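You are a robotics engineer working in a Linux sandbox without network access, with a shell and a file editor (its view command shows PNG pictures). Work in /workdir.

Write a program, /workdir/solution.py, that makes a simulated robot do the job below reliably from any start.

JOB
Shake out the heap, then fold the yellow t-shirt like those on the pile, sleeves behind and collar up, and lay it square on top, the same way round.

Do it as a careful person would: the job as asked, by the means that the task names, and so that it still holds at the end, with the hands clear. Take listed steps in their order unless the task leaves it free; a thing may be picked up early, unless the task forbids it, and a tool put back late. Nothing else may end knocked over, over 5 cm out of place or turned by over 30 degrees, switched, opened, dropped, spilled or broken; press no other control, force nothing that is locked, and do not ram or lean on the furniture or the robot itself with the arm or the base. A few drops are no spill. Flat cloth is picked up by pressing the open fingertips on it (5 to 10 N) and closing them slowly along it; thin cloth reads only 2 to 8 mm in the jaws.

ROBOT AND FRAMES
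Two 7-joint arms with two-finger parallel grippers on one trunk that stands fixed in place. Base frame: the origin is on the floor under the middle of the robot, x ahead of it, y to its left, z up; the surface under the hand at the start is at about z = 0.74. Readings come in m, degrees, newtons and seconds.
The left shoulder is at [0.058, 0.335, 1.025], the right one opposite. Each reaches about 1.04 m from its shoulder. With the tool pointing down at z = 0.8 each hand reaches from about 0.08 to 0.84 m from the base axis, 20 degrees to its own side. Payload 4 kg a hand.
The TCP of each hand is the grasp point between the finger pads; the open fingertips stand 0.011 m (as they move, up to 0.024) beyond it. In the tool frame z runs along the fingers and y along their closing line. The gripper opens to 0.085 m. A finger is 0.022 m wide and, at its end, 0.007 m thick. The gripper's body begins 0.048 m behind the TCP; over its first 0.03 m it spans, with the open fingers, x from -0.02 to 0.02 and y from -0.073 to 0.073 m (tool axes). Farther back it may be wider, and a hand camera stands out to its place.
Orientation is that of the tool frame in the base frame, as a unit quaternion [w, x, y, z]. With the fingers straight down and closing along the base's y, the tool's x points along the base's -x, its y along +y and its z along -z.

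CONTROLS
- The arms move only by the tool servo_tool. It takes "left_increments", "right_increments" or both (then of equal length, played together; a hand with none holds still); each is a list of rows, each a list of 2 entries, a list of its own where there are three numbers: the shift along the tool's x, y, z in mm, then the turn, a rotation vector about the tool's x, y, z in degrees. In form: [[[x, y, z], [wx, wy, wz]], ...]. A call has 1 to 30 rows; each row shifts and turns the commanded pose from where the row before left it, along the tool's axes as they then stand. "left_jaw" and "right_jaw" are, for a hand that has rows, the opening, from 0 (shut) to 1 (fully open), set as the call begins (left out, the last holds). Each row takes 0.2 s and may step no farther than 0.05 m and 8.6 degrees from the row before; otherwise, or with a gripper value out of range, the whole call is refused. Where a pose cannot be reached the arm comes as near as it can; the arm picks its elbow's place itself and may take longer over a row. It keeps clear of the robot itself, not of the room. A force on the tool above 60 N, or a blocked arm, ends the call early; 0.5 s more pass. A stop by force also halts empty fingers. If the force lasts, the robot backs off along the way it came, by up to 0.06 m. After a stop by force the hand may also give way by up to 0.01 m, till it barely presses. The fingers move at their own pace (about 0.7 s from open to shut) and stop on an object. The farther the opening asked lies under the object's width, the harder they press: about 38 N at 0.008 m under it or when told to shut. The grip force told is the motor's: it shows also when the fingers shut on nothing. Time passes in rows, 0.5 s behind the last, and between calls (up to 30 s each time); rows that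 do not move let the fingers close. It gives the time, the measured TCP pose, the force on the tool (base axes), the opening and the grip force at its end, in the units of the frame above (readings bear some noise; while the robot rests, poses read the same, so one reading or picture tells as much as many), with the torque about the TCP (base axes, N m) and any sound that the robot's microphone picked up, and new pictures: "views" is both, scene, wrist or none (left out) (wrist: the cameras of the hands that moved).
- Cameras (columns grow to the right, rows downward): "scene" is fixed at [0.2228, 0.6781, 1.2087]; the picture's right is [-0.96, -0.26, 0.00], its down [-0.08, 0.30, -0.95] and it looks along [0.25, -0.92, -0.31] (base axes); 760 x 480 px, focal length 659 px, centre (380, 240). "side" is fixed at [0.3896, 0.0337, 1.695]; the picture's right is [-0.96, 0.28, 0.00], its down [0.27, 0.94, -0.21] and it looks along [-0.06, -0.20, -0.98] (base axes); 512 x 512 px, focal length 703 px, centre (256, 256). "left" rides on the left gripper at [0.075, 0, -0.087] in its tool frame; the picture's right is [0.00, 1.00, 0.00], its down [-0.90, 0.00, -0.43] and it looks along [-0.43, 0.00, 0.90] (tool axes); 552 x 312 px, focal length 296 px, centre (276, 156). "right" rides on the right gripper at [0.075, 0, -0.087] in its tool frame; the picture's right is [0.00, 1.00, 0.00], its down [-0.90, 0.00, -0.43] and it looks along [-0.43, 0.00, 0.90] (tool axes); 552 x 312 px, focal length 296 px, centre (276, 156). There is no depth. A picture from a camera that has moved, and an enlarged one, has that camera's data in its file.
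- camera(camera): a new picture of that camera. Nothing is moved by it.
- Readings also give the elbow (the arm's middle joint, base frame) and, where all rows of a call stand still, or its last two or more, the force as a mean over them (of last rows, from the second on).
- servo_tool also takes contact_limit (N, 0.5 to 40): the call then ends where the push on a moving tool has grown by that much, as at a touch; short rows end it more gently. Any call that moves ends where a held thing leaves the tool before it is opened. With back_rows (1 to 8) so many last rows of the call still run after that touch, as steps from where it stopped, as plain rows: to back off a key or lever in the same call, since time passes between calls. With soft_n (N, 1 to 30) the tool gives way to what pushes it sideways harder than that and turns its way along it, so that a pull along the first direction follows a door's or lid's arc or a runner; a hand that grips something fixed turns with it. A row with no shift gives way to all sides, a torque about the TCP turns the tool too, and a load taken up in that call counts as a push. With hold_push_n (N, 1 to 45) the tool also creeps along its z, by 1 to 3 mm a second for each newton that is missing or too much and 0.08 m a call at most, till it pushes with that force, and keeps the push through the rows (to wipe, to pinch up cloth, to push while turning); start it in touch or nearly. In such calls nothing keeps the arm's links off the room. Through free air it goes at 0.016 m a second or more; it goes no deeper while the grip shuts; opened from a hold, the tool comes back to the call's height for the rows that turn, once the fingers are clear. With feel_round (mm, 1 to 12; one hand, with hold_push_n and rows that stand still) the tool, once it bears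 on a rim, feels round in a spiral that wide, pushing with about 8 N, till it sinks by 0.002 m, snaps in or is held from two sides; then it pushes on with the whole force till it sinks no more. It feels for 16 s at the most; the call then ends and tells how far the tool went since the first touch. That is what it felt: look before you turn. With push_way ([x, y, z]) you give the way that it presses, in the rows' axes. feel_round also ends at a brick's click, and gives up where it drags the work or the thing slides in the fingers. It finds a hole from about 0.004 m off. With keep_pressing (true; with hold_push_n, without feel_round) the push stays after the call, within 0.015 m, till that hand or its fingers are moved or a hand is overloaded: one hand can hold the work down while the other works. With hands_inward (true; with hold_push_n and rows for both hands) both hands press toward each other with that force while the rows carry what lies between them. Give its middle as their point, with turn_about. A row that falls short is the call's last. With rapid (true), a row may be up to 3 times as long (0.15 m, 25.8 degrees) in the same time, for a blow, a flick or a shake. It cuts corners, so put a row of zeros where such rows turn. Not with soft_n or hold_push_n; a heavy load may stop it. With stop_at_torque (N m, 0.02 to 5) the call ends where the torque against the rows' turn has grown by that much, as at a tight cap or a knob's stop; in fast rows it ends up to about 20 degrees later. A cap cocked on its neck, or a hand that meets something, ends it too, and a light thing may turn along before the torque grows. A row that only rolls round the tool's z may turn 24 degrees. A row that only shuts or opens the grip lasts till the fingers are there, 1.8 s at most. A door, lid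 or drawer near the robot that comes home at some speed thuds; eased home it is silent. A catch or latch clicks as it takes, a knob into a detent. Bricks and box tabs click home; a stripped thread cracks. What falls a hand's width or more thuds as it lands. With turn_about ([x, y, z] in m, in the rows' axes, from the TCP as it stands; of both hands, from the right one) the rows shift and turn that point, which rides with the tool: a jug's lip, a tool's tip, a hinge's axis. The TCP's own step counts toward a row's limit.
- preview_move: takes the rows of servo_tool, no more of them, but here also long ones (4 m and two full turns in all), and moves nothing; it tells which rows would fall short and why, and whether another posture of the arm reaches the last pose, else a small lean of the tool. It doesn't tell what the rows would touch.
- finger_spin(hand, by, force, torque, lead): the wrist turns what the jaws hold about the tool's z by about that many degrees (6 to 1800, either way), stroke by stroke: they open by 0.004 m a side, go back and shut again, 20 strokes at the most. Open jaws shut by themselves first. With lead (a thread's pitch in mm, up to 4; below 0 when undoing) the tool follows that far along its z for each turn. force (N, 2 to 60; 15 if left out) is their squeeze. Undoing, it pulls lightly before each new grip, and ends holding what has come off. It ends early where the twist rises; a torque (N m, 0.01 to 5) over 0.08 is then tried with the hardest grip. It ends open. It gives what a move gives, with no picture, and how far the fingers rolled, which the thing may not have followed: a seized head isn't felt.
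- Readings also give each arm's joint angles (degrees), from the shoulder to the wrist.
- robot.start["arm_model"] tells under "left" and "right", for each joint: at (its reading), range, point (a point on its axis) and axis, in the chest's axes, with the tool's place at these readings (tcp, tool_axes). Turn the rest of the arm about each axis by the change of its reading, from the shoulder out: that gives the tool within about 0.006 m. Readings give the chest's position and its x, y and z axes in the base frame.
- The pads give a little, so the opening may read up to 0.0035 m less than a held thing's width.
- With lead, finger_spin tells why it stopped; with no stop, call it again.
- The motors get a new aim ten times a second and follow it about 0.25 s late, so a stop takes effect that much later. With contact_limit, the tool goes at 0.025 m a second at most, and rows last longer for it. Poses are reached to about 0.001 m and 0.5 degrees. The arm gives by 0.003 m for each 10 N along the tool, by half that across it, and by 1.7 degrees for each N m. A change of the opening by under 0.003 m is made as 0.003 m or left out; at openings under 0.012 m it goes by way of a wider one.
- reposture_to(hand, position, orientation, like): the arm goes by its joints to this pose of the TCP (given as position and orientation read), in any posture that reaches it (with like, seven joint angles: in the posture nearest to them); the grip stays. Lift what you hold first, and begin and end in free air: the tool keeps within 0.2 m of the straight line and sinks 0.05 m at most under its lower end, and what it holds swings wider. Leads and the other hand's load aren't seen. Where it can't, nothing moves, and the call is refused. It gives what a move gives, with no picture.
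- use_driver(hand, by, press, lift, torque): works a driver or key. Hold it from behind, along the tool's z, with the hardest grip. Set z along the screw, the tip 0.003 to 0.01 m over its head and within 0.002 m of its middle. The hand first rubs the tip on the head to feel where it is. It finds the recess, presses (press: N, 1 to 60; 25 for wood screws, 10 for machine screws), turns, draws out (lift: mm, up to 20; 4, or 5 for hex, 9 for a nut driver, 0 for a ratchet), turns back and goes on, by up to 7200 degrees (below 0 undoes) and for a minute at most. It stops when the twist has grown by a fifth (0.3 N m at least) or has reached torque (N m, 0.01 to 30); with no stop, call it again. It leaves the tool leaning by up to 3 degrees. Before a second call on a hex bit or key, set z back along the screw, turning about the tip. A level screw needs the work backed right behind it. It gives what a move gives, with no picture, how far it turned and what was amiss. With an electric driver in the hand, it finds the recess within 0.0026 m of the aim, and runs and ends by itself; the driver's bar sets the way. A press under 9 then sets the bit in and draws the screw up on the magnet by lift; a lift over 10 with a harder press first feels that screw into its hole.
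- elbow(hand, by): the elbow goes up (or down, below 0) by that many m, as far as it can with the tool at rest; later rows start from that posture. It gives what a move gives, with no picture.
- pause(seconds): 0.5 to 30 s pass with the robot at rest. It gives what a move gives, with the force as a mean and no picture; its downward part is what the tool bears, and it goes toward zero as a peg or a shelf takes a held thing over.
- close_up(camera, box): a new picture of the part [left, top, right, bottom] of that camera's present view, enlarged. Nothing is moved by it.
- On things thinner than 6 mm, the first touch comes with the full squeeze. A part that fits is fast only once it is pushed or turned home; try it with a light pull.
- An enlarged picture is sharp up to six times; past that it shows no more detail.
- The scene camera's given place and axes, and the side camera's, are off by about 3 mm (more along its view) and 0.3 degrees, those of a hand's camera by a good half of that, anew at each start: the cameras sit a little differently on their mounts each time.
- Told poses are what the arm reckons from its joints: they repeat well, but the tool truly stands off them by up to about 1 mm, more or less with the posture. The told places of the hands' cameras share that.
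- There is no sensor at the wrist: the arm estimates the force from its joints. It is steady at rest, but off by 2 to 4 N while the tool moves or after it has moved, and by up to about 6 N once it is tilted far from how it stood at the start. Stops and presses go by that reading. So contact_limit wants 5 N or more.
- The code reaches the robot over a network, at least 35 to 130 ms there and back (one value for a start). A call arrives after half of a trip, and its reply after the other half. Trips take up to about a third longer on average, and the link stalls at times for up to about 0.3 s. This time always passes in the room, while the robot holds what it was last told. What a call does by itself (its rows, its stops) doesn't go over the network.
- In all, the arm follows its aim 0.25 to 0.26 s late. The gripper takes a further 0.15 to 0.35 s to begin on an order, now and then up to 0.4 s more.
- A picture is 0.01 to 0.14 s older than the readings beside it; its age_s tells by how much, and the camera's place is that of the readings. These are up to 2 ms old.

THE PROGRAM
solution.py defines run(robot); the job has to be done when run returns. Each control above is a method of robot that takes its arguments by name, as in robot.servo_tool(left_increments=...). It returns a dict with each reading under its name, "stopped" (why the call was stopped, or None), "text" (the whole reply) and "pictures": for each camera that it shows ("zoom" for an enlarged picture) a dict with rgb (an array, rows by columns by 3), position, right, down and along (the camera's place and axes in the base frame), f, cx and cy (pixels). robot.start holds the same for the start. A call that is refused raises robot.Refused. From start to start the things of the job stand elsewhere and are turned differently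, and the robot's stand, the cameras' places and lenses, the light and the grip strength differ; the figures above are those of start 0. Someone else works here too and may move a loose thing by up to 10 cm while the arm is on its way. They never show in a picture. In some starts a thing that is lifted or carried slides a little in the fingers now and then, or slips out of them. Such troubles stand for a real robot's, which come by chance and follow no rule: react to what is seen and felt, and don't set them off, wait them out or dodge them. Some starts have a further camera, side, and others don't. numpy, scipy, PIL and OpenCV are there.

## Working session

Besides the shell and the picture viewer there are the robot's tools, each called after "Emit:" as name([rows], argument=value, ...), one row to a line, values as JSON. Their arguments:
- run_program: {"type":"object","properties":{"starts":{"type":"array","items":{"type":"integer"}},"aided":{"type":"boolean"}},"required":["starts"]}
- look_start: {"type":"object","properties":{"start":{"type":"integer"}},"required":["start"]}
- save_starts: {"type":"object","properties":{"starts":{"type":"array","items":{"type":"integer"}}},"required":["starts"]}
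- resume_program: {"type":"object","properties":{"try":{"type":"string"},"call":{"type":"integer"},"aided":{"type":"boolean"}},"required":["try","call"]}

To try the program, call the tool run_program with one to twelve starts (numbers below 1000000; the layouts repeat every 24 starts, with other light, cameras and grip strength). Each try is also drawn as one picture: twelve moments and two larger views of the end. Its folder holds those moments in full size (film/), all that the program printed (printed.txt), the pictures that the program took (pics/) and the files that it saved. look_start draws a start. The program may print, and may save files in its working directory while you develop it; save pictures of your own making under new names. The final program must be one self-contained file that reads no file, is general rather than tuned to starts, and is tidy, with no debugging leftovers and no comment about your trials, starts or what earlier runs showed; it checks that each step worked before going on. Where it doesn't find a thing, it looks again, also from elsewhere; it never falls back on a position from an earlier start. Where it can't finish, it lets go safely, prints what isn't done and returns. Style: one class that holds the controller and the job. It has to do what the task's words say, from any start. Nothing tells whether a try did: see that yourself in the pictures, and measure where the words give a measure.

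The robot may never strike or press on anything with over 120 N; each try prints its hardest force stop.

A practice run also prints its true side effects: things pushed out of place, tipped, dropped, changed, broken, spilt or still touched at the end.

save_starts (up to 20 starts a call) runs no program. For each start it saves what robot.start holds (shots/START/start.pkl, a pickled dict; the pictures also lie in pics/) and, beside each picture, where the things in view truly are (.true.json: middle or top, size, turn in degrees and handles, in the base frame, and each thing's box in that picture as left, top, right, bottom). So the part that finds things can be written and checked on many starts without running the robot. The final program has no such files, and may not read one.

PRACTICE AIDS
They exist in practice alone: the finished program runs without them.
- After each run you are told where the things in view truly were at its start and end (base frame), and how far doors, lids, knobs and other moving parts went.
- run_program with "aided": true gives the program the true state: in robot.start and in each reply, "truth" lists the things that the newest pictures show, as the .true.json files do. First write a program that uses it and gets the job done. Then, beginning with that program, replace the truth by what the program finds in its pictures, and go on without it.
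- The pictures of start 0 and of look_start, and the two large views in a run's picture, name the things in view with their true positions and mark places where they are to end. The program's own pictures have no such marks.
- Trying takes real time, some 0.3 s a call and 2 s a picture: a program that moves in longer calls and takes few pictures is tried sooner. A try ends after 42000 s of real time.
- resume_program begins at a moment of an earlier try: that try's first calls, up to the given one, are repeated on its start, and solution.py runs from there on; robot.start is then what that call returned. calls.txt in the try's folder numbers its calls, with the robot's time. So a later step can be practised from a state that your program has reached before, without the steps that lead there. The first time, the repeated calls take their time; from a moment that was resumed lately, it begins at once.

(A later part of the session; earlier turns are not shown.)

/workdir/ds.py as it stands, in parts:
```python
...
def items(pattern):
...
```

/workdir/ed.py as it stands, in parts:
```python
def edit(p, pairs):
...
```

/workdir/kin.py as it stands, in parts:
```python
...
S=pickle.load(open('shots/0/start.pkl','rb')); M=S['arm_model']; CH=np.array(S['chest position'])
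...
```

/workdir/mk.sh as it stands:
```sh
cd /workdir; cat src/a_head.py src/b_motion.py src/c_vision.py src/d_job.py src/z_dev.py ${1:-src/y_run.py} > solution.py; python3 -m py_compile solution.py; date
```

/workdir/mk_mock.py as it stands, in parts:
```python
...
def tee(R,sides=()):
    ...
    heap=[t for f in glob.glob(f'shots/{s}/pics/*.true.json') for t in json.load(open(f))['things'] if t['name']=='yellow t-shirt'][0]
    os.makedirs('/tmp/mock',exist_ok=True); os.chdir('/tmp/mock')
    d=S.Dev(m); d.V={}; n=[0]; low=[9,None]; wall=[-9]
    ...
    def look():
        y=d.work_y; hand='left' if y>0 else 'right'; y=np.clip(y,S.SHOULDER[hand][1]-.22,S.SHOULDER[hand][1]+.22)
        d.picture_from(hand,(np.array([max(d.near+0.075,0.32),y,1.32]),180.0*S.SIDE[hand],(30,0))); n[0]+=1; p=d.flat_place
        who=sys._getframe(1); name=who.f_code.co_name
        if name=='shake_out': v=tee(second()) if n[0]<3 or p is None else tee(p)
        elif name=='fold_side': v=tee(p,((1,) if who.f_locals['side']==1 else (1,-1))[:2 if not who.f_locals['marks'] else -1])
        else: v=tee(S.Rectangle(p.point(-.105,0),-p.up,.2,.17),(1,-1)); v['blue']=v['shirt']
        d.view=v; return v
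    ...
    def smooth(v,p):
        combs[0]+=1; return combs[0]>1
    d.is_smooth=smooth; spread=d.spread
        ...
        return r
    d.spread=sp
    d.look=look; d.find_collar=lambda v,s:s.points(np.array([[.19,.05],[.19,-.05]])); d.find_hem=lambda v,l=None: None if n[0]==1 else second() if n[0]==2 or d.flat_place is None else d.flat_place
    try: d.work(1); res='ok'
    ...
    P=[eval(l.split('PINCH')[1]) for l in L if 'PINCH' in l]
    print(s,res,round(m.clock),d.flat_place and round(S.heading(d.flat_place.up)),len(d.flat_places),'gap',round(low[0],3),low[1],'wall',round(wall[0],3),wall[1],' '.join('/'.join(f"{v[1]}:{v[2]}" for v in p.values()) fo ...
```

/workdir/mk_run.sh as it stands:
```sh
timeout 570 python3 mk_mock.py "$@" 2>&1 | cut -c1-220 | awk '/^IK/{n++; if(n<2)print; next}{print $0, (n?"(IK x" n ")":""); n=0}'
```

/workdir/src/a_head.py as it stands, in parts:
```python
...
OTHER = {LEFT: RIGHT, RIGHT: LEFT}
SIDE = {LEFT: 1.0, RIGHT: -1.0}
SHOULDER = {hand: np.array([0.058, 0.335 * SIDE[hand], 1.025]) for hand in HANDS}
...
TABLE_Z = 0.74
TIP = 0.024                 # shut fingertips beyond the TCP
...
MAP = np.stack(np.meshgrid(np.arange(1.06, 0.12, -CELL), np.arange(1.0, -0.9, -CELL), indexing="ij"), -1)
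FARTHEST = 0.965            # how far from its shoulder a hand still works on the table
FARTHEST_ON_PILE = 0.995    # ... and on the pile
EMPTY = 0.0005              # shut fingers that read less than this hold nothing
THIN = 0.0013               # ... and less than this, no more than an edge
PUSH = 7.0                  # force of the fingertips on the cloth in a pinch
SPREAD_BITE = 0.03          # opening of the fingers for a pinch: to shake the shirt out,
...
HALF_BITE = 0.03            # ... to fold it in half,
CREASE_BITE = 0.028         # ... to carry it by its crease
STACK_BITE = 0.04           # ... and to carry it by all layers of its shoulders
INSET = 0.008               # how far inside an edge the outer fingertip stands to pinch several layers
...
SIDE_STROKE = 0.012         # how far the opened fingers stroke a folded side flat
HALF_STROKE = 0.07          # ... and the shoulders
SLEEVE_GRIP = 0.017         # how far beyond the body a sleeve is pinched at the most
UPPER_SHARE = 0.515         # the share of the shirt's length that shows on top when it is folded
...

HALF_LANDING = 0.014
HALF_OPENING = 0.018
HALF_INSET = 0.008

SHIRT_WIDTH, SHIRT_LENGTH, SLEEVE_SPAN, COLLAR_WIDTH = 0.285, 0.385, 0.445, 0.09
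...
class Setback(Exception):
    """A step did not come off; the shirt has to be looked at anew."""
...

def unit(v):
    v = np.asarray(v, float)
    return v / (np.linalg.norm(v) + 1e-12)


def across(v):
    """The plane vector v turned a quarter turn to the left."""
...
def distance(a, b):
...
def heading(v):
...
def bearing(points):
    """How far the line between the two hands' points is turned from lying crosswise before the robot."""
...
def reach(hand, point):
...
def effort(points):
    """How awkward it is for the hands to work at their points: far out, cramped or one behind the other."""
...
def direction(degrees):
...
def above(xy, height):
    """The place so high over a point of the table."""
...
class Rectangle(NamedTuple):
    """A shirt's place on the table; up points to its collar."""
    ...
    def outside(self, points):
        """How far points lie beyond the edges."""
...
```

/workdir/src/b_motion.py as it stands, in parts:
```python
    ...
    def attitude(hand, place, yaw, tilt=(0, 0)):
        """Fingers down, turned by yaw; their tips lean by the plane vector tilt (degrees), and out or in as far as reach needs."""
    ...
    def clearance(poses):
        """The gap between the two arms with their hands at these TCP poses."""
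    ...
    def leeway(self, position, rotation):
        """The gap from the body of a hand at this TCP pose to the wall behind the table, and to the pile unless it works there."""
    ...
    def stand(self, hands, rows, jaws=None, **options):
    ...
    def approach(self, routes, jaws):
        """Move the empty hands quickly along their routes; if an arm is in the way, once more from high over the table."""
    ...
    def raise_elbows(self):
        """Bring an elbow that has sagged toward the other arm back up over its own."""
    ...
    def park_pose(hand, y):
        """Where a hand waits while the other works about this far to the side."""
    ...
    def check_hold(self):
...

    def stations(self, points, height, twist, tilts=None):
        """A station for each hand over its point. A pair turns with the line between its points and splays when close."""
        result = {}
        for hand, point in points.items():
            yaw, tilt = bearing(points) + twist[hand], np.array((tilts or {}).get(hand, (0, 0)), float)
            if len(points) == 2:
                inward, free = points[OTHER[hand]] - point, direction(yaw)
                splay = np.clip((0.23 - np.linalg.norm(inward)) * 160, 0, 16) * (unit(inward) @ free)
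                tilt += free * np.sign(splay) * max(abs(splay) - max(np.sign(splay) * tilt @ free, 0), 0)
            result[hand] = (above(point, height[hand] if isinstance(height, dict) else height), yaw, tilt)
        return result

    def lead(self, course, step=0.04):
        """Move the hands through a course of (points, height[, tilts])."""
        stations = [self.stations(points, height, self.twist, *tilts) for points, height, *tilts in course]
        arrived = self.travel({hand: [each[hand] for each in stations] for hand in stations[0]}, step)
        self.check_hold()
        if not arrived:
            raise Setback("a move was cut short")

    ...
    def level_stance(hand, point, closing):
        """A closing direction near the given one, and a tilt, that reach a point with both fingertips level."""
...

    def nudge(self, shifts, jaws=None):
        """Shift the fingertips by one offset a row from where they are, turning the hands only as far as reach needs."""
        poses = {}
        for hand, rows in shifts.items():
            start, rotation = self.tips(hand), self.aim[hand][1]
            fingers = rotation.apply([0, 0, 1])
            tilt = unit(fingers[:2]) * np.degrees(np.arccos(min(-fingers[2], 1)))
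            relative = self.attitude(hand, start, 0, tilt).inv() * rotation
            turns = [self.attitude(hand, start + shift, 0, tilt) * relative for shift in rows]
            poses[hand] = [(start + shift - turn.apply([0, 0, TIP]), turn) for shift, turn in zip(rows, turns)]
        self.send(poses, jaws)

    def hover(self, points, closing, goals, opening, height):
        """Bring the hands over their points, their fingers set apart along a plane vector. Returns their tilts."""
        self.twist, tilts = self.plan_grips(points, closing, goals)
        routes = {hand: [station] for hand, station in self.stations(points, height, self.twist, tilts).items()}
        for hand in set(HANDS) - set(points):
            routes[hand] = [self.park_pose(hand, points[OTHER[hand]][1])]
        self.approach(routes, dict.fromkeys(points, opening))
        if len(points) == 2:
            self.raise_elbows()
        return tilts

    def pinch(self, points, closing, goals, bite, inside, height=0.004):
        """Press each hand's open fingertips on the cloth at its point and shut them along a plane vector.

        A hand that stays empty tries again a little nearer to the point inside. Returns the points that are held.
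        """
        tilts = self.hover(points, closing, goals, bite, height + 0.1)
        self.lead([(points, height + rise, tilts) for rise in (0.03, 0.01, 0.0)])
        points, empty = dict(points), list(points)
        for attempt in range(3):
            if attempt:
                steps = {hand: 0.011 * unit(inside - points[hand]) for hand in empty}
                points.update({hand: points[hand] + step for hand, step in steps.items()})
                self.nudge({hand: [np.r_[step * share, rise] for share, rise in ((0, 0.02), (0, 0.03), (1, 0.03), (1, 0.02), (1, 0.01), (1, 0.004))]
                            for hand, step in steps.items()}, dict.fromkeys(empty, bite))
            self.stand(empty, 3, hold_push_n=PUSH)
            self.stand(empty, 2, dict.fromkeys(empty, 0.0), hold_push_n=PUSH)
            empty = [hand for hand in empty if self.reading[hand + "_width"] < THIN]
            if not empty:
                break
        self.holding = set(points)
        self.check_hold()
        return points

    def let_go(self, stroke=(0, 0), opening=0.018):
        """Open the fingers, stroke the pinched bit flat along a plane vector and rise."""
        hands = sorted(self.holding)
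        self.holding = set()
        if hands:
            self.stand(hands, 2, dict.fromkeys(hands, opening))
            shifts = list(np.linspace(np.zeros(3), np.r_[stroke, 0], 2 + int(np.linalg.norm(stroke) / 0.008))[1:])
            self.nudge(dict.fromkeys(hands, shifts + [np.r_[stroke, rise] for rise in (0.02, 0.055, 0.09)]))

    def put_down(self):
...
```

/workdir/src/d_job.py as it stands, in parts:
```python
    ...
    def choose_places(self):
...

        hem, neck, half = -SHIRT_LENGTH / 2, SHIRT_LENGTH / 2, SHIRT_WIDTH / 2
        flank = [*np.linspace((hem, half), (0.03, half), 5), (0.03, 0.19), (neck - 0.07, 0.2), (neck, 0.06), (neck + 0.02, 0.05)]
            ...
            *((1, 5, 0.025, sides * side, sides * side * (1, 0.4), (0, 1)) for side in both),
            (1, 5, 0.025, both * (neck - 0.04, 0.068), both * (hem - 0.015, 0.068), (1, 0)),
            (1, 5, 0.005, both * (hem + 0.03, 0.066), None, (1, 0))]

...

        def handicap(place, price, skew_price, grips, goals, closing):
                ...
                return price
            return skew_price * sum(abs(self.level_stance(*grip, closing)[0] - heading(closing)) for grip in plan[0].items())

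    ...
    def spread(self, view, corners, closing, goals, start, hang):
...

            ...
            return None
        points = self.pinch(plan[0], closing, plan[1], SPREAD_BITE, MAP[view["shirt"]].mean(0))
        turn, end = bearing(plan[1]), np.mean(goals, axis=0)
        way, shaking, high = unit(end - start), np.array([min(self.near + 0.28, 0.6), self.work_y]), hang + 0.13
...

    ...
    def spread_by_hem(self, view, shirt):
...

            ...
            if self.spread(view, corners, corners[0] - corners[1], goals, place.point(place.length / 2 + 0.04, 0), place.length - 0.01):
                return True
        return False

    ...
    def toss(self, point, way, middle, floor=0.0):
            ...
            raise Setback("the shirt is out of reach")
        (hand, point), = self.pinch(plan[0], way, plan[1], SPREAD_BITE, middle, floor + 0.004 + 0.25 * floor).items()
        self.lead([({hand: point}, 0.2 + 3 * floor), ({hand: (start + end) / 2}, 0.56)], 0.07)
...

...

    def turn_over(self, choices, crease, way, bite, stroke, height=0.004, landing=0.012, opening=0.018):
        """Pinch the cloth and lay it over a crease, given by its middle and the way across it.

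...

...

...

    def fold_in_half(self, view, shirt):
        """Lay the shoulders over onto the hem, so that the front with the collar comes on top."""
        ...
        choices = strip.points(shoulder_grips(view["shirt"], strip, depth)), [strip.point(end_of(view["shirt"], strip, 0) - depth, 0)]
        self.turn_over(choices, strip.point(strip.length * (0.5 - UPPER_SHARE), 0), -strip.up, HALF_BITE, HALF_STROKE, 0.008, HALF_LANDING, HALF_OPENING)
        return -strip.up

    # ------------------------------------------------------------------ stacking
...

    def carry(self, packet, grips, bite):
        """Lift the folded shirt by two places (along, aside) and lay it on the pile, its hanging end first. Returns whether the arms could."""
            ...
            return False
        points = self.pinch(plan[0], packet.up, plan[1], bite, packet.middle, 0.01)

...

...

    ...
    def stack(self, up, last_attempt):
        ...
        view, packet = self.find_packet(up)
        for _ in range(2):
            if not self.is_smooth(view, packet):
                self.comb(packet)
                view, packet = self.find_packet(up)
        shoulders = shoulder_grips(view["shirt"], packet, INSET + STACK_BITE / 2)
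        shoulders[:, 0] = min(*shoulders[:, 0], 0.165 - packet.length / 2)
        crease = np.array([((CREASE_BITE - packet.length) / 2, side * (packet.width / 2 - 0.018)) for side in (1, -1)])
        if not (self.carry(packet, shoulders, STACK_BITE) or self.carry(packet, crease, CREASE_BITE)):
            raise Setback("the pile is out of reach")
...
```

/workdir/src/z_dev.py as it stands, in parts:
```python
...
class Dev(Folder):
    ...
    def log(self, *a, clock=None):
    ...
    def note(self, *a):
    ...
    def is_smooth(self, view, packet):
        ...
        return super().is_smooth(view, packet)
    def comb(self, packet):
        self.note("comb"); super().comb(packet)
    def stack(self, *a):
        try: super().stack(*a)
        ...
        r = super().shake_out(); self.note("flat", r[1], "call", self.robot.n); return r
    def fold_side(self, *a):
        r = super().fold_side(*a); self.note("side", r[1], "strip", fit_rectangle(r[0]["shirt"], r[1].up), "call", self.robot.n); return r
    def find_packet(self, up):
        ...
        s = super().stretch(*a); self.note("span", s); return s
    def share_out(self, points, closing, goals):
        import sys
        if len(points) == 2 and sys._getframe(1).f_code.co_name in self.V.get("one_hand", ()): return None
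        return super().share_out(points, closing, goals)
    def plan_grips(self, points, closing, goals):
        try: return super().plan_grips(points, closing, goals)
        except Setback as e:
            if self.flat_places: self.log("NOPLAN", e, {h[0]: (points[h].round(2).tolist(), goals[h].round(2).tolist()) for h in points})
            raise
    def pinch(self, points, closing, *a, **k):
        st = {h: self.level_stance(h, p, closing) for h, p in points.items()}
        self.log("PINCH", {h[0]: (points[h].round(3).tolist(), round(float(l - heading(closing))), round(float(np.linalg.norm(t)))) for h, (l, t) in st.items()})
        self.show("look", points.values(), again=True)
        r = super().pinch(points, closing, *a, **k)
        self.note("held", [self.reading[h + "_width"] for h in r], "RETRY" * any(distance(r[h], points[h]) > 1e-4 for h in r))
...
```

View /workdir/v/m.png

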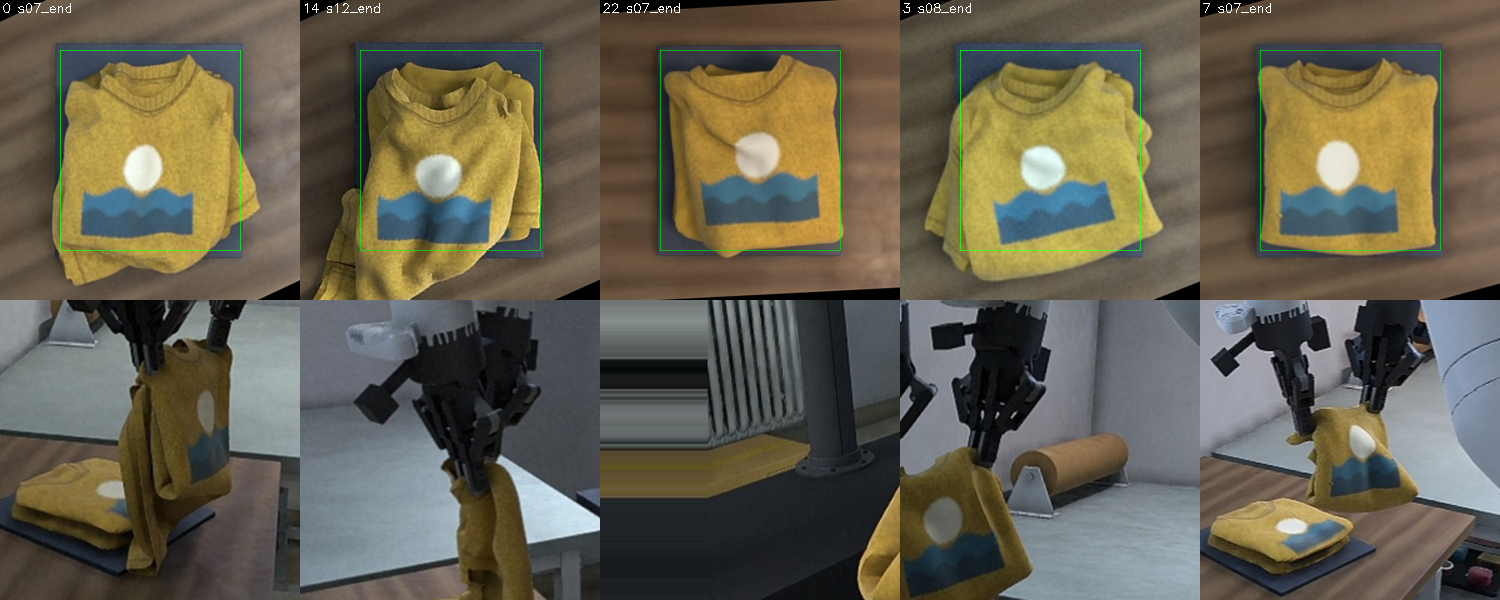

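```bash
cd /workdir; cp -r src src_v7; cat > e17.py <<'E'
from ed import edit
edit('src/a_head.py',[
("THIN = 0.0013               # ... and less than this, no more than an edge\n",
 "THIN = 0.0013               # ... less than this, no more than an edge,\nTHICK = 0.005               # ... and more than this, both halves of the folded shirt\n"),
("HALF_STROKE = 0.07          # ... and the shoulders\n","HALF_ROLLS = (-45, 45)      # how the hands are turned from the way of the half fold, at its start and its end\n"),
("STACK_BITE = 0.04 ","STACK_BITE = 0.045"),
("HALF_LANDING = 0.014\nHALF_OPENING = 0.018\nHALF_INSET = 0.008\n","HALF_LANDING = 0.02\nHALF_INSET = 0.006\nMOST_DRAW = 0.12\n"),
])
edit('src/b_motion.py',[
(("    def stations(self","        arrived = self.travel"),'''    def stations(self, points, height, tilts=None, twist=None):
        """A station for each hand over its point. A pair turns with the line between its points and splays when close.

        With tilts, the fingertips stay level.
        """
        result = {}
        for hand, point in points.items():
            yaw, tilt = bearing(points) + (twist or self.twist)[hand], np.array(tilts[hand] if tilts else (0, 0), float)
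            if len(points) == 2:
                inward = points[OTHER[hand]] - point
                axis = direction(yaw) if tilts else unit(inward)
                splay = np.clip((0.25 - np.linalg.norm(inward)) * 160, 0, 18) * np.clip(1.4 * unit(inward) @ axis, -1, 1)
                tilt += axis * np.sign(splay) * max(abs(splay) - max(np.sign(splay) * tilt @ axis, 0), 0)
            result[hand] = (above(point, height[hand] if isinstance(height, dict) else height), yaw, tilt)
        return result

    @staticmethod
    def rolled(angles, points, way, roll):
        """The angles of a pair of hands once each has rolled its inner side so far toward a plane vector."""
        if len(points) == 1:
            return angles
        return {hand: angles[hand] + roll * np.sign(across(points[OTHER[hand]] - points[hand]) @ way) for hand in points}

    def lead(self, course, step=0.04):
        """Move the hands through a course of (points, height[, tilts[, twist]])."""
        stations = [self.stations(*moment) for moment in course]
'''),
(("    def plan_grips","    def nudge"),'''    def plan_grips(self, points, closing, goals, rolls=(0, 0)):
        """Twists and tilts for a pinch that leave the wrists room to go on to the goals, and the arms room beside each other.

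        A pair may be rolled from the closing direction, by one angle at the points and another at the goals.
        """
        lines = self.rolled(dict.fromkeys(points, heading(closing)), points, closing, rolls[0])
        changes = self.rolled(dict.fromkeys(points, 0), points, closing, rolls[1] - rolls[0])
        choices, tilts = {}, {}
        for hand, point in points.items():
            line, tilts[hand] = self.level_stance(hand, point, direction(lines[hand]))

            def strain(twist):
                return max(abs(twist + change + bearing(at) - 178 * SIDE[hand] - heading(at[hand] - SHOULDER[hand][:2]))
                           for at, change in ((points, 0), (goals, changes[hand])))

            twists = sorted((line - 90 - bearing(points) + 180 * k for k in range(-4, 5)), key=strain)
            if strain(twists[0]) > 160 or reach(hand, goals[hand]) > (FARTHEST_ON_PILE if self.pile.outside(goals[hand]) < 0 else FARTHEST):
                raise Setback("a hand cannot get from the cloth to its goal")
            choices[hand] = twists[:2 if strain(twists[1]) < 160 else 1]

        def poses(*moment):
            turns = {hand: (place, self.attitude(hand, place, *rest)) for hand, (place, *rest) in self.stations(*moment).items()}
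            return {hand: (place - turn.apply([0, 0, TIP]), turn) for hand, (place, turn) in turns.items()}

        def gap(twist):
            moments = [poses(points, 0.0, tilts, twist), poses(points, 0.15, tilts, twist)]
            for share, height in ((0.3, 0.16), (0.6, 0.18), (1, 0.05)) if any(rolls) else ((1, 0.05),):
                moments.append(poses({hand: points[hand] + share * (goals[hand] - points[hand]) for hand in points}, height, None,
                                     {hand: twist[hand] + share * changes[hand] for hand in points}))
            gaps = [self.leeway(*pose) + 0.004 for moment in moments for pose in moment.values()]
            gaps += [self.clearance(moment) for moment in moments if len(moment) == 2]
            return min(gaps + [0.03])

        twist = max((dict(zip(choices, pair)) for pair in itertools.product(*choices.values())), key=gap)
        if gap(twist) < 0.006:
            raise Setback("the arms have no room")
        return twist, tilts

    def share_out(self, points, closing, goals, rolls=(0, 0)):
        """Which hand takes which of one or two points to its goal, as the arguments of plan_grips; None if the arms cannot."""
        options = [(dict(zip(hands, points)), dict(zip(hands, goals))) for hands in itertools.permutations(HANDS, len(points))]
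        for option in sorted(options, key=lambda option: sum(map(effort, option))):
            if max(abs(bearing(at)) for at in option) < 110:
                with contextlib.suppress(Setback):
                    return Plan(*option, *self.plan_grips(option[0], closing, option[1], rolls))
        return None

'''),
("as the arguments of plan_grips; None if the arms cannot","as a Plan; None if the arms cannot"),
(("    def hover(self","        self.lead([(points, height + rise"),'''    def pinch(self, plan, bite, inside, height=0.004, least=THIN):
        """Press each hand's open fingertips on the cloth at its point and shut them.

        A hand that gets less than the least tries again a little nearer to the point inside. Returns the points that are held.
        """
        points, _, self.twist, tilts = plan
        routes = {hand: [station] for hand, station in self.stations(points, height + 0.1, tilts).items()}
        for hand in set(HANDS) - set(points):
            routes[hand] = [self.park_pose(hand, points[OTHER[hand]][1])]
        self.approach(routes, dict.fromkeys(points, bite))
        if len(points) == 2:
            self.raise_elbows()
'''),
('_width"] < THIN]','_width"] < least]'),
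('''            shifts = list(np.linspace(np.zeros(3), np.r_[stroke, 0], 2 + int(np.linalg.norm(stroke) / 0.008))[1:])
            self.nudge(dict.fromkeys(hands, shifts + [np.r_[stroke, rise] for rise in (0.02, 0.055, 0.09)]))
''','''            shifts = [np.r_[stroke, 0] / 2, *(np.r_[stroke, rise] for rise in (0, 0.02, 0.055, 0.09))]
            self.nudge(dict.fromkeys(hands, shifts))
'''),
])
edit('src/a_head.py',[
("def unit(v):",'''class Plan(NamedTuple):
    """By hand: where it pinches, where it takes the cloth, its turn from the line of the pair and its tilt in the pinch."""
    points: dict
    goals: dict
    twist: dict
    tilts: dict


def unit(v):'''),
])
edit('src/d_job.py',[
("            (1, 5, 0.025, both * (neck - 0.04, 0.068), both * (hem - 0.015, 0.068), (1, 0)),\n            (1, 5, 0.005, both * (hem + 0.03, 0.066), None, (1, 0))]",
 "            (1, 5, 0.025, both * (neck - 0.04, 0.068), both * (hem + 0.07, 0.068), (1, 0)),\n            (1, 5, 0.005, both * (hem + 0.07, 0.066), None, (1, 0))]"),
("for grip in plan[0].items())","for grip in plan.points.items())"),
('''self.pinch(plan[0], closing, plan[1], SPREAD_BITE, MAP[view["shirt"]].mean(0))
        turn, end = bearing(plan[1])''','''self.pinch(plan, SPREAD_BITE, MAP[view["shirt"]].mean(0))
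        turn, end = bearing(plan.goals)'''),
("self.pinch(plan[0], way, plan[1], SPREAD_BITE, middle,","self.pinch(plan, SPREAD_BITE, middle,"),
(("    def turn_over(self","    def fold_side"),'''    def turn_over(self, choices, crease, way, bite, stroke=0.0, heights=(0.004, 0.012), rolls=(0, 0), draw=0.0):
        """Pinch the cloth, draw it so far back and lay it over a crease, given by a point on it and the way across it.

        Of the choices, each a list of one or two points, the first that the arms can take on is pinched. Returns its number of points.
        """
        def goal(point):
            beyond = (crease - point) @ way
            return point + way * (max(2 * beyond - bite / 2, beyond + bite / 2) - draw)

        for points, rolls in itertools.product(choices, dict.fromkeys([rolls, (rolls[0] / 2, rolls[1]), (0, rolls[1]), (0, 0)])):
            if plan := self.share_out(points, way, [goal(point) + stroke * way for point in points], rolls):
                break
        else:
            raise Setback("the fold is out of reach")
        held = self.pinch(plan, bite, np.mean(list(plan.goals.values()), axis=0) + 0.1 * way, heights[0])
        starts = {hand: point - draw * way for hand, point in held.items()}
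        ends = {hand: goal(point) + 0.002 * unit(point - np.mean(list(held.values()), axis=0)) for hand, point in held.items()}
        if draw:
            self.lead([(held, 0.03), (starts, 0.03)], 0.025)
        self.swing_over(starts, ends, heights, rolls[1] - rolls[0], way)
        self.let_go(stroke * way, 0.018 if stroke else bite)
        return len(starts)

    def swing_over(self, starts, ends, heights, roll, way):
        """Lead the hands through half a circle; a pair rolls its inner sides forward meanwhile, so that the cloth between them turns over too."""
        radius = {hand: distance(starts[hand], ends[hand]) / 2 for hand in starts}
        self.lead([({hand: starts[hand] + (ends[hand] - starts[hand]) * (1 - np.cos(np.pi * share)) / 2 for hand in starts},
                    {hand: np.interp(share, (0, 1), heights) + 0.95 * radius[hand] * np.sin(np.pi * share) for hand in starts},
                    None, self.rolled(self.twist, starts, way, np.interp(share, (0.15, 0.7), (0, roll))))
                   for share in np.linspace(0, 1, 7 + int(max(radius.values()) / 0.025))[1:]])

'''),
(("        self.turn_over(choices, strip.point","        return -strip.up"),'''        self.turn_over(choices, strip.point(strip.length * (0.5 - UPPER_SHARE), 0), -strip.up, HALF_BITE,
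                       heights=(0.008, HALF_LANDING), rolls=HALF_ROLLS, draw=self.best_draw(strip))
'''),
("    def fold_in_half(self",'''    def best_draw(self, strip):
        """How far to draw a shirt with folded sides along by its shoulders, so that both of its ends are easy to reach."""
        def price(draw):
            place = strip._replace(middle=strip.point(draw, 0))
            shoulders, crease, hem = (place.points(np.array([(at, 0.08), (at, -0.08)])) for at in (strip.length / 2 - 0.04, 0, 0.04 - strip.length / 2))
            if shoulders[:, 0].min() < 0.27 or crease[:, 0].min() < self.near + 0.05 or self.pile.outside(np.r_[shoulders, crease]).min() < 0.08:
                return np.inf
            return 4 * draw + sum(weight * min(effort(dict(zip(hands, end))) for hands in (HANDS, HANDS[::-1])) for weight, end in ((1, shoulders), (2, hem)))

        return min(np.arange(0, MOST_DRAW + 0.001, 0.02), key=price)

    def fold_in_half(self'''),
(("    def comb(self","    def carry(self"),""),
("def carry(self, packet, grips, bite):","def carry(self, packet, grips, bite, least):"),
("self.pinch(plan[0], packet.up, plan[1], bite, packet.middle, 0.01)","self.pinch(plan, bite, packet.middle, 0.01, least)"),
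('''        for _ in range(2):
            if not self.is_smooth(view, packet):
                self.comb(packet)
                view, packet = self.find_packet(up)
''','''        if not (self.is_smooth(view, packet) or last_attempt):
            raise Setback("the collar does not lie flat")
'''),
("self.carry(packet, shoulders, STACK_BITE) or self.carry(packet, crease, CREASE_BITE)","self.carry(packet, shoulders, STACK_BITE, THICK) or self.carry(packet, crease, CREASE_BITE, THIN)"),
])
edit('src/z_dev.py',[
('''    def comb(self, packet):
        self.note("comb"); super().comb(packet)
''','''    def best_draw(self, strip):
        d = super().best_draw(strip); self.note("draw", d); return d
    def swing_over(self, starts, ends, heights, roll, way):
        import sys
        if sys._getframe(2).f_code.co_name != "fold_in_half" or len(starts) < 2: return super().swing_over(starts, ends, heights, roll, way)
        first = dict(self.twist); r0 = sys._getframe(1).f_locals["rolls"][0]
        def neck(tag):
            self.stand(HANDS, 1, views="wrist"); t = self.truths.get("yellow t-shirt")
            if t: self.note("NECK", tag, f"ahead {(np.array(t['neck'][:2]) - np.mean(list(ends.values()), axis=0)) @ way * 1000:.0f} z {(t['neck'][2] - TABLE_Z) * 1000:.0f}", [self.reading[h + "_width"] for h in HANDS])
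        for r1 in self.V.get("tests", ()):
            try: super().swing_over(starts, ends, (heights[0], 0.035), r1 - r0, way)
            except Setback as e: self.note("test", r1, e); self.check_hold(); continue
            neck(f"{r0}>{r1}")
            self.twist = self.rolled(first, starts, way, r1 - r0)
            super().swing_over(ends, starts, (0.035, 0.03), r0 - r1, way); self.twist = first
        super().swing_over(starts, ends, heights, roll, way); neck(f"{r0}>{r0 + roll} last")
'''),
('''    def share_out(self, points, closing, goals):
        import sys
        if len(points) == 2 and sys._getframe(1).f_code.co_name in self.V.get("one_hand", ()): return None
        return super().share_out(points, closing, goals)
    def plan_grips(self, points, closing, goals):
        try: return super().plan_grips(points, closing, goals)
''','''    def plan_grips(self, points, closing, goals, rolls=(0, 0)):
        try:
            r = super().plan_grips(points, closing, goals, rolls); self.planned = (closing, rolls); return r
'''),
('self.log("NOPLAN", e,','self.log("NOPLAN", e, rolls,'),
('''    def pinch(self, points, closing, *a, **k):
        st = {h: self.level_stance(h, p, closing) for h, p in points.items()}
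        self.log("PINCH", {h[0]: (points[h].round(3).tolist(), round(float(l - heading(closing))), round(float(np.linalg.norm(t)))) for h, (l, t) in st.items()})
''','''    def pinch(self, plan, *a, **k):
        points, closing = plan.points, self.planned[0]
        self.log("PINCH", {h[0]: (points[h].round(3).tolist(), round(float((plan.twist[h] + 90 + bearing(points) - heading(closing) + 90) % 180 - 90)), round(float(np.linalg.norm(plan.tilts[h])))) for h in points})
'''),
("r = super().pinch(points, closing, *a, **k)","r = super().pinch(plan, *a, **k)"),
])
edit('mk_mock.py',[
("combs[0]+=1; return combs[0]>1","return True"),
("else: v=tee(S.Rectangle(p.point(-.105,0),-p.up,.2,.17),(1,-1))","else: v=tee(S.Rectangle(p.point(-.095+d.drawn,0),-p.up,.2,.17),(1,-1))"),
("    d.spread=sp\n","""    d.spread=sp; bd=d.best_draw
    def bd2(s): d.drawn=bd(s); return d.drawn
    d.best_draw=bd2; d.V.update(eval(os.environ.get('V','{}'))); S.__dict__.update({k:v for k,v in d.V.items() if k.isupper()})
"""),
("'BY',d.by","'BY',d.by,'draw',getattr(d,'drawn',None),*[l[13:60] for l in L if 'NOTE test' in l],sum('NOPLAN' in l for l in L)"),
])
E
python3 e17.py && sh mk.sh && sed 's#/tmp/mock#/tmp/mock2#g' mk_mock.py > mk_mock2.py && grep -n "width" mock.py | head -5;  (sh mk_run.sh 0 1 2 3 4 5 6 7 8 9 10 11 > /tmp/a.txt & sh mk_run2.sh 12 13 14 15 16 17 18 19 20 21 22 23 > /tmp/b.txt; wait; cat /tmp/a.txt /tmp/b.txt)
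```

```text
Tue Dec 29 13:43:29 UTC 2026
23:        for h,(p,R) in s.pose.items(): r.update({h+'_position':p.tolist(),h+'_orientation':np.roll(R.as_quat(),1).tolist(),h+'_width':s.w[h],h+'_contact_force':[0,0,0],h+'_elbow':[.058,.335*(1 if h=='left' else -1),1.4]})
0 ok 128 -135 10 gap 0.02 (1, 'right') wall -0.017 2 0:0/0:0 0:0/0:0 0:0/0:0 0:0/0:0 45:0/-45:0 0:0/20:15 BY 0.052 draw 0.02 0 
1 ok 127 -135 12 gap 0.02 (5, 'right') wall -0.009 2 0:0/0:0 0:0/0:0 0:0/0:0 0:0/0:0 45:0/-45:0 0:0/20:12 BY 0.052 draw 0.0 0 
2 ok 127 -145 12 gap 0.035 (1, 'right') wall -0.02 3 0:0/0:0 0:0/0:0 0:12/0:0 0:0/0:0 45:0/-45:0 0:0/0:0 BY 0.051 draw 0.12 0 
3 ok 127 -155 14 gap 0.018 (3, 'right') wall -0.026 3 0:0/0:0 0:0/0:0 0:15/0:0 0:0/0:0 45:0/-45:0 0:0/0:0 BY 0.052 draw 0.1 0 
4 ok 128 -150 12 gap 0.012 (1, 'right') wall -0.038 3 0:0/0:0 0:3/0:0 -10:21/0:0 0:0/0:0 45:0/-45:0 0:0/-20:9 BY 0.052 draw 0.12 0 
5 ok 130 145 12 gap 0.015 (1, 'right') wall -0.04 2 0:12/0:0 0:0/0:0 0:0/0:0 30:30/0:0 45:0/-45:0 0:0/0:0 BY 0.051 draw 0.12 0 
6 ok 128 -135 12 gap 0.014 (1, 'right') wall -0.012 2 0:0/0:0 0:0/0:0 0:0/0:0 0:0/0:0 45:0/-45:0 0:0/0:0 BY 0.052 draw 0.04 0 
7 ok 128 -145 11 gap 0.018 (1, 'right') wall -0.032 3 0:0/0:0 0:9/0:0 0:18/0:0 0:0/0:0 45:0/-45:0 0:0/-30:21 BY 0.051 draw 0.12 0 
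8 ok 129 -145 14 gap 0.024 (1, 'right') wall -0.047 2 0:0/0:3 0:0/0:0 0:9/0:0 0:0/0:0 45:0/-45:0 0:0/0:0 BY 0.051 draw 0.12 0 
9 ok 127 -145 14 gap 0.032 (1, 'right') wall -0.025 3 0:0/0:0 0:0/0:0 -10:18/0:0 0:0/0:0 45:0/-45:0 0:0/0:0 BY 0.052 draw 0.1 0 
10 ok 129 -150 12 gap 0.032 (1, 'right') wall -0.028 2 0:0/0:0 0:0/0:0 0:0/0:0 0:0/0:0 45:0/-45:0 0:0/-10:9 BY 0.052 draw 0.06 0 
11 ok 128 -145 15 gap 0.031 (6, 'left') wall -0.013 2 0:0/0:0 0:0/0:0 0:0/0:0 0:0/0:0 45:0/-45:0 0:0/-20:12 BY 0.052 draw 0.0 0 
12 ok 129 -145 12 gap 0.02 (1, 'right') wall -0.033 2 0:0/0:0 0:0/0:0 0:0/0:0 0:0/0:0 45:0/-45:0 0:0/-20:12 BY 0.052 draw 0.06 0 
13 ok 128 -145 14 gap 0.019 (1, 'right') wall -0.012 2 0:0/0:0 0:0/0:0 0:0/0:0 0:0/0:0 45:0/-45:0 0:0/-20:12 BY 0.052 draw 0.0 0 
14 ok 153 160 1 gap 0.005 (2, 'right') wall -0.041 2 0:0/-60:45 30:45/0:6 0:6 0:0 0:21 0:0 25:21/-45:0 0:0/0:30 BY 0.052 draw 0.12 2 
15 ok 129 -150 14 gap 0.032 (1, 'right') wall -0.034 2 0:0/0:0 0:0/0:0 0:0/0:0 0:0/0:0 45:0/-45:0 0:0/-10:21 BY 0.052 draw 0.06 0 
16 ok 127 -145 12 gap 0.01 (1, 'right') wall -0.04 3 0:0/0:0 0:0/0:0 -20:21/0:0 0:0/0:0 45:0/-45:0 0:0/30:15 BY 0.052 draw 0.08 0 
17 ok 129 -135 12 gap 0.029 (1, 'right') wall -0.027 1 0:0/0:0 0:0/0:0 0:0/0:0 0:0/0:0 45:0/-45:0 0:0/-40:24 BY 0.052 draw 0.02 0 
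18 ok 129 -145 15 gap 0.014 (1, 'right') wall -0.047 2 0:0/0:0 0:0/0:0 0:9/0:0 0:0/0:0 45:0/-45:0 0:0/0:0 BY 0.052 draw 0.12 0 
19 ok 128 -145 13 gap 0.032 (1, 'right') wall -0.033 3 0:0/-10:9 0:6/0:0 0:21/0:0 0:0/0:0 45:0/-45:0 0:0/-30:21 BY 0.051 draw 0.12 0 
20 ok 129 -145 13 gap 0.018 (1, 'right') wall -0.039 1 0:0/0:0 0:0/0:0 0:0/0:0 0:0/0:0 45:0/-45:0 0:0/-30:15 BY 0.052 draw 0.06 0 
21 ok 128 -145 12 gap 0.042 (1, 'left') wall -0.01 2 0:0/0:0 0:0/0:0 0:0/0:0 0:0/0:0 45:0/-45:0 0:0/-10:15 BY 0.052 draw 0.0 0 
22 ok 127 -145 13 gap 0.021 (1, 'right') wall -0.022 3 0:0/0:0 0:0/0:0 0:12/0:0 0:0/0:0 45:0/-45:0 0:0/0:0 BY 0.052 draw 0.12 0 
23 ok 128 -145 11 gap 0.035 (1, 'right') wall -0.023 2 0:0/0:0 0:0/0:0 0:0/0:0 0:0/0:0 45:0/-45:0 0:0/0:0 BY 0.053 draw 0.06 0 
```

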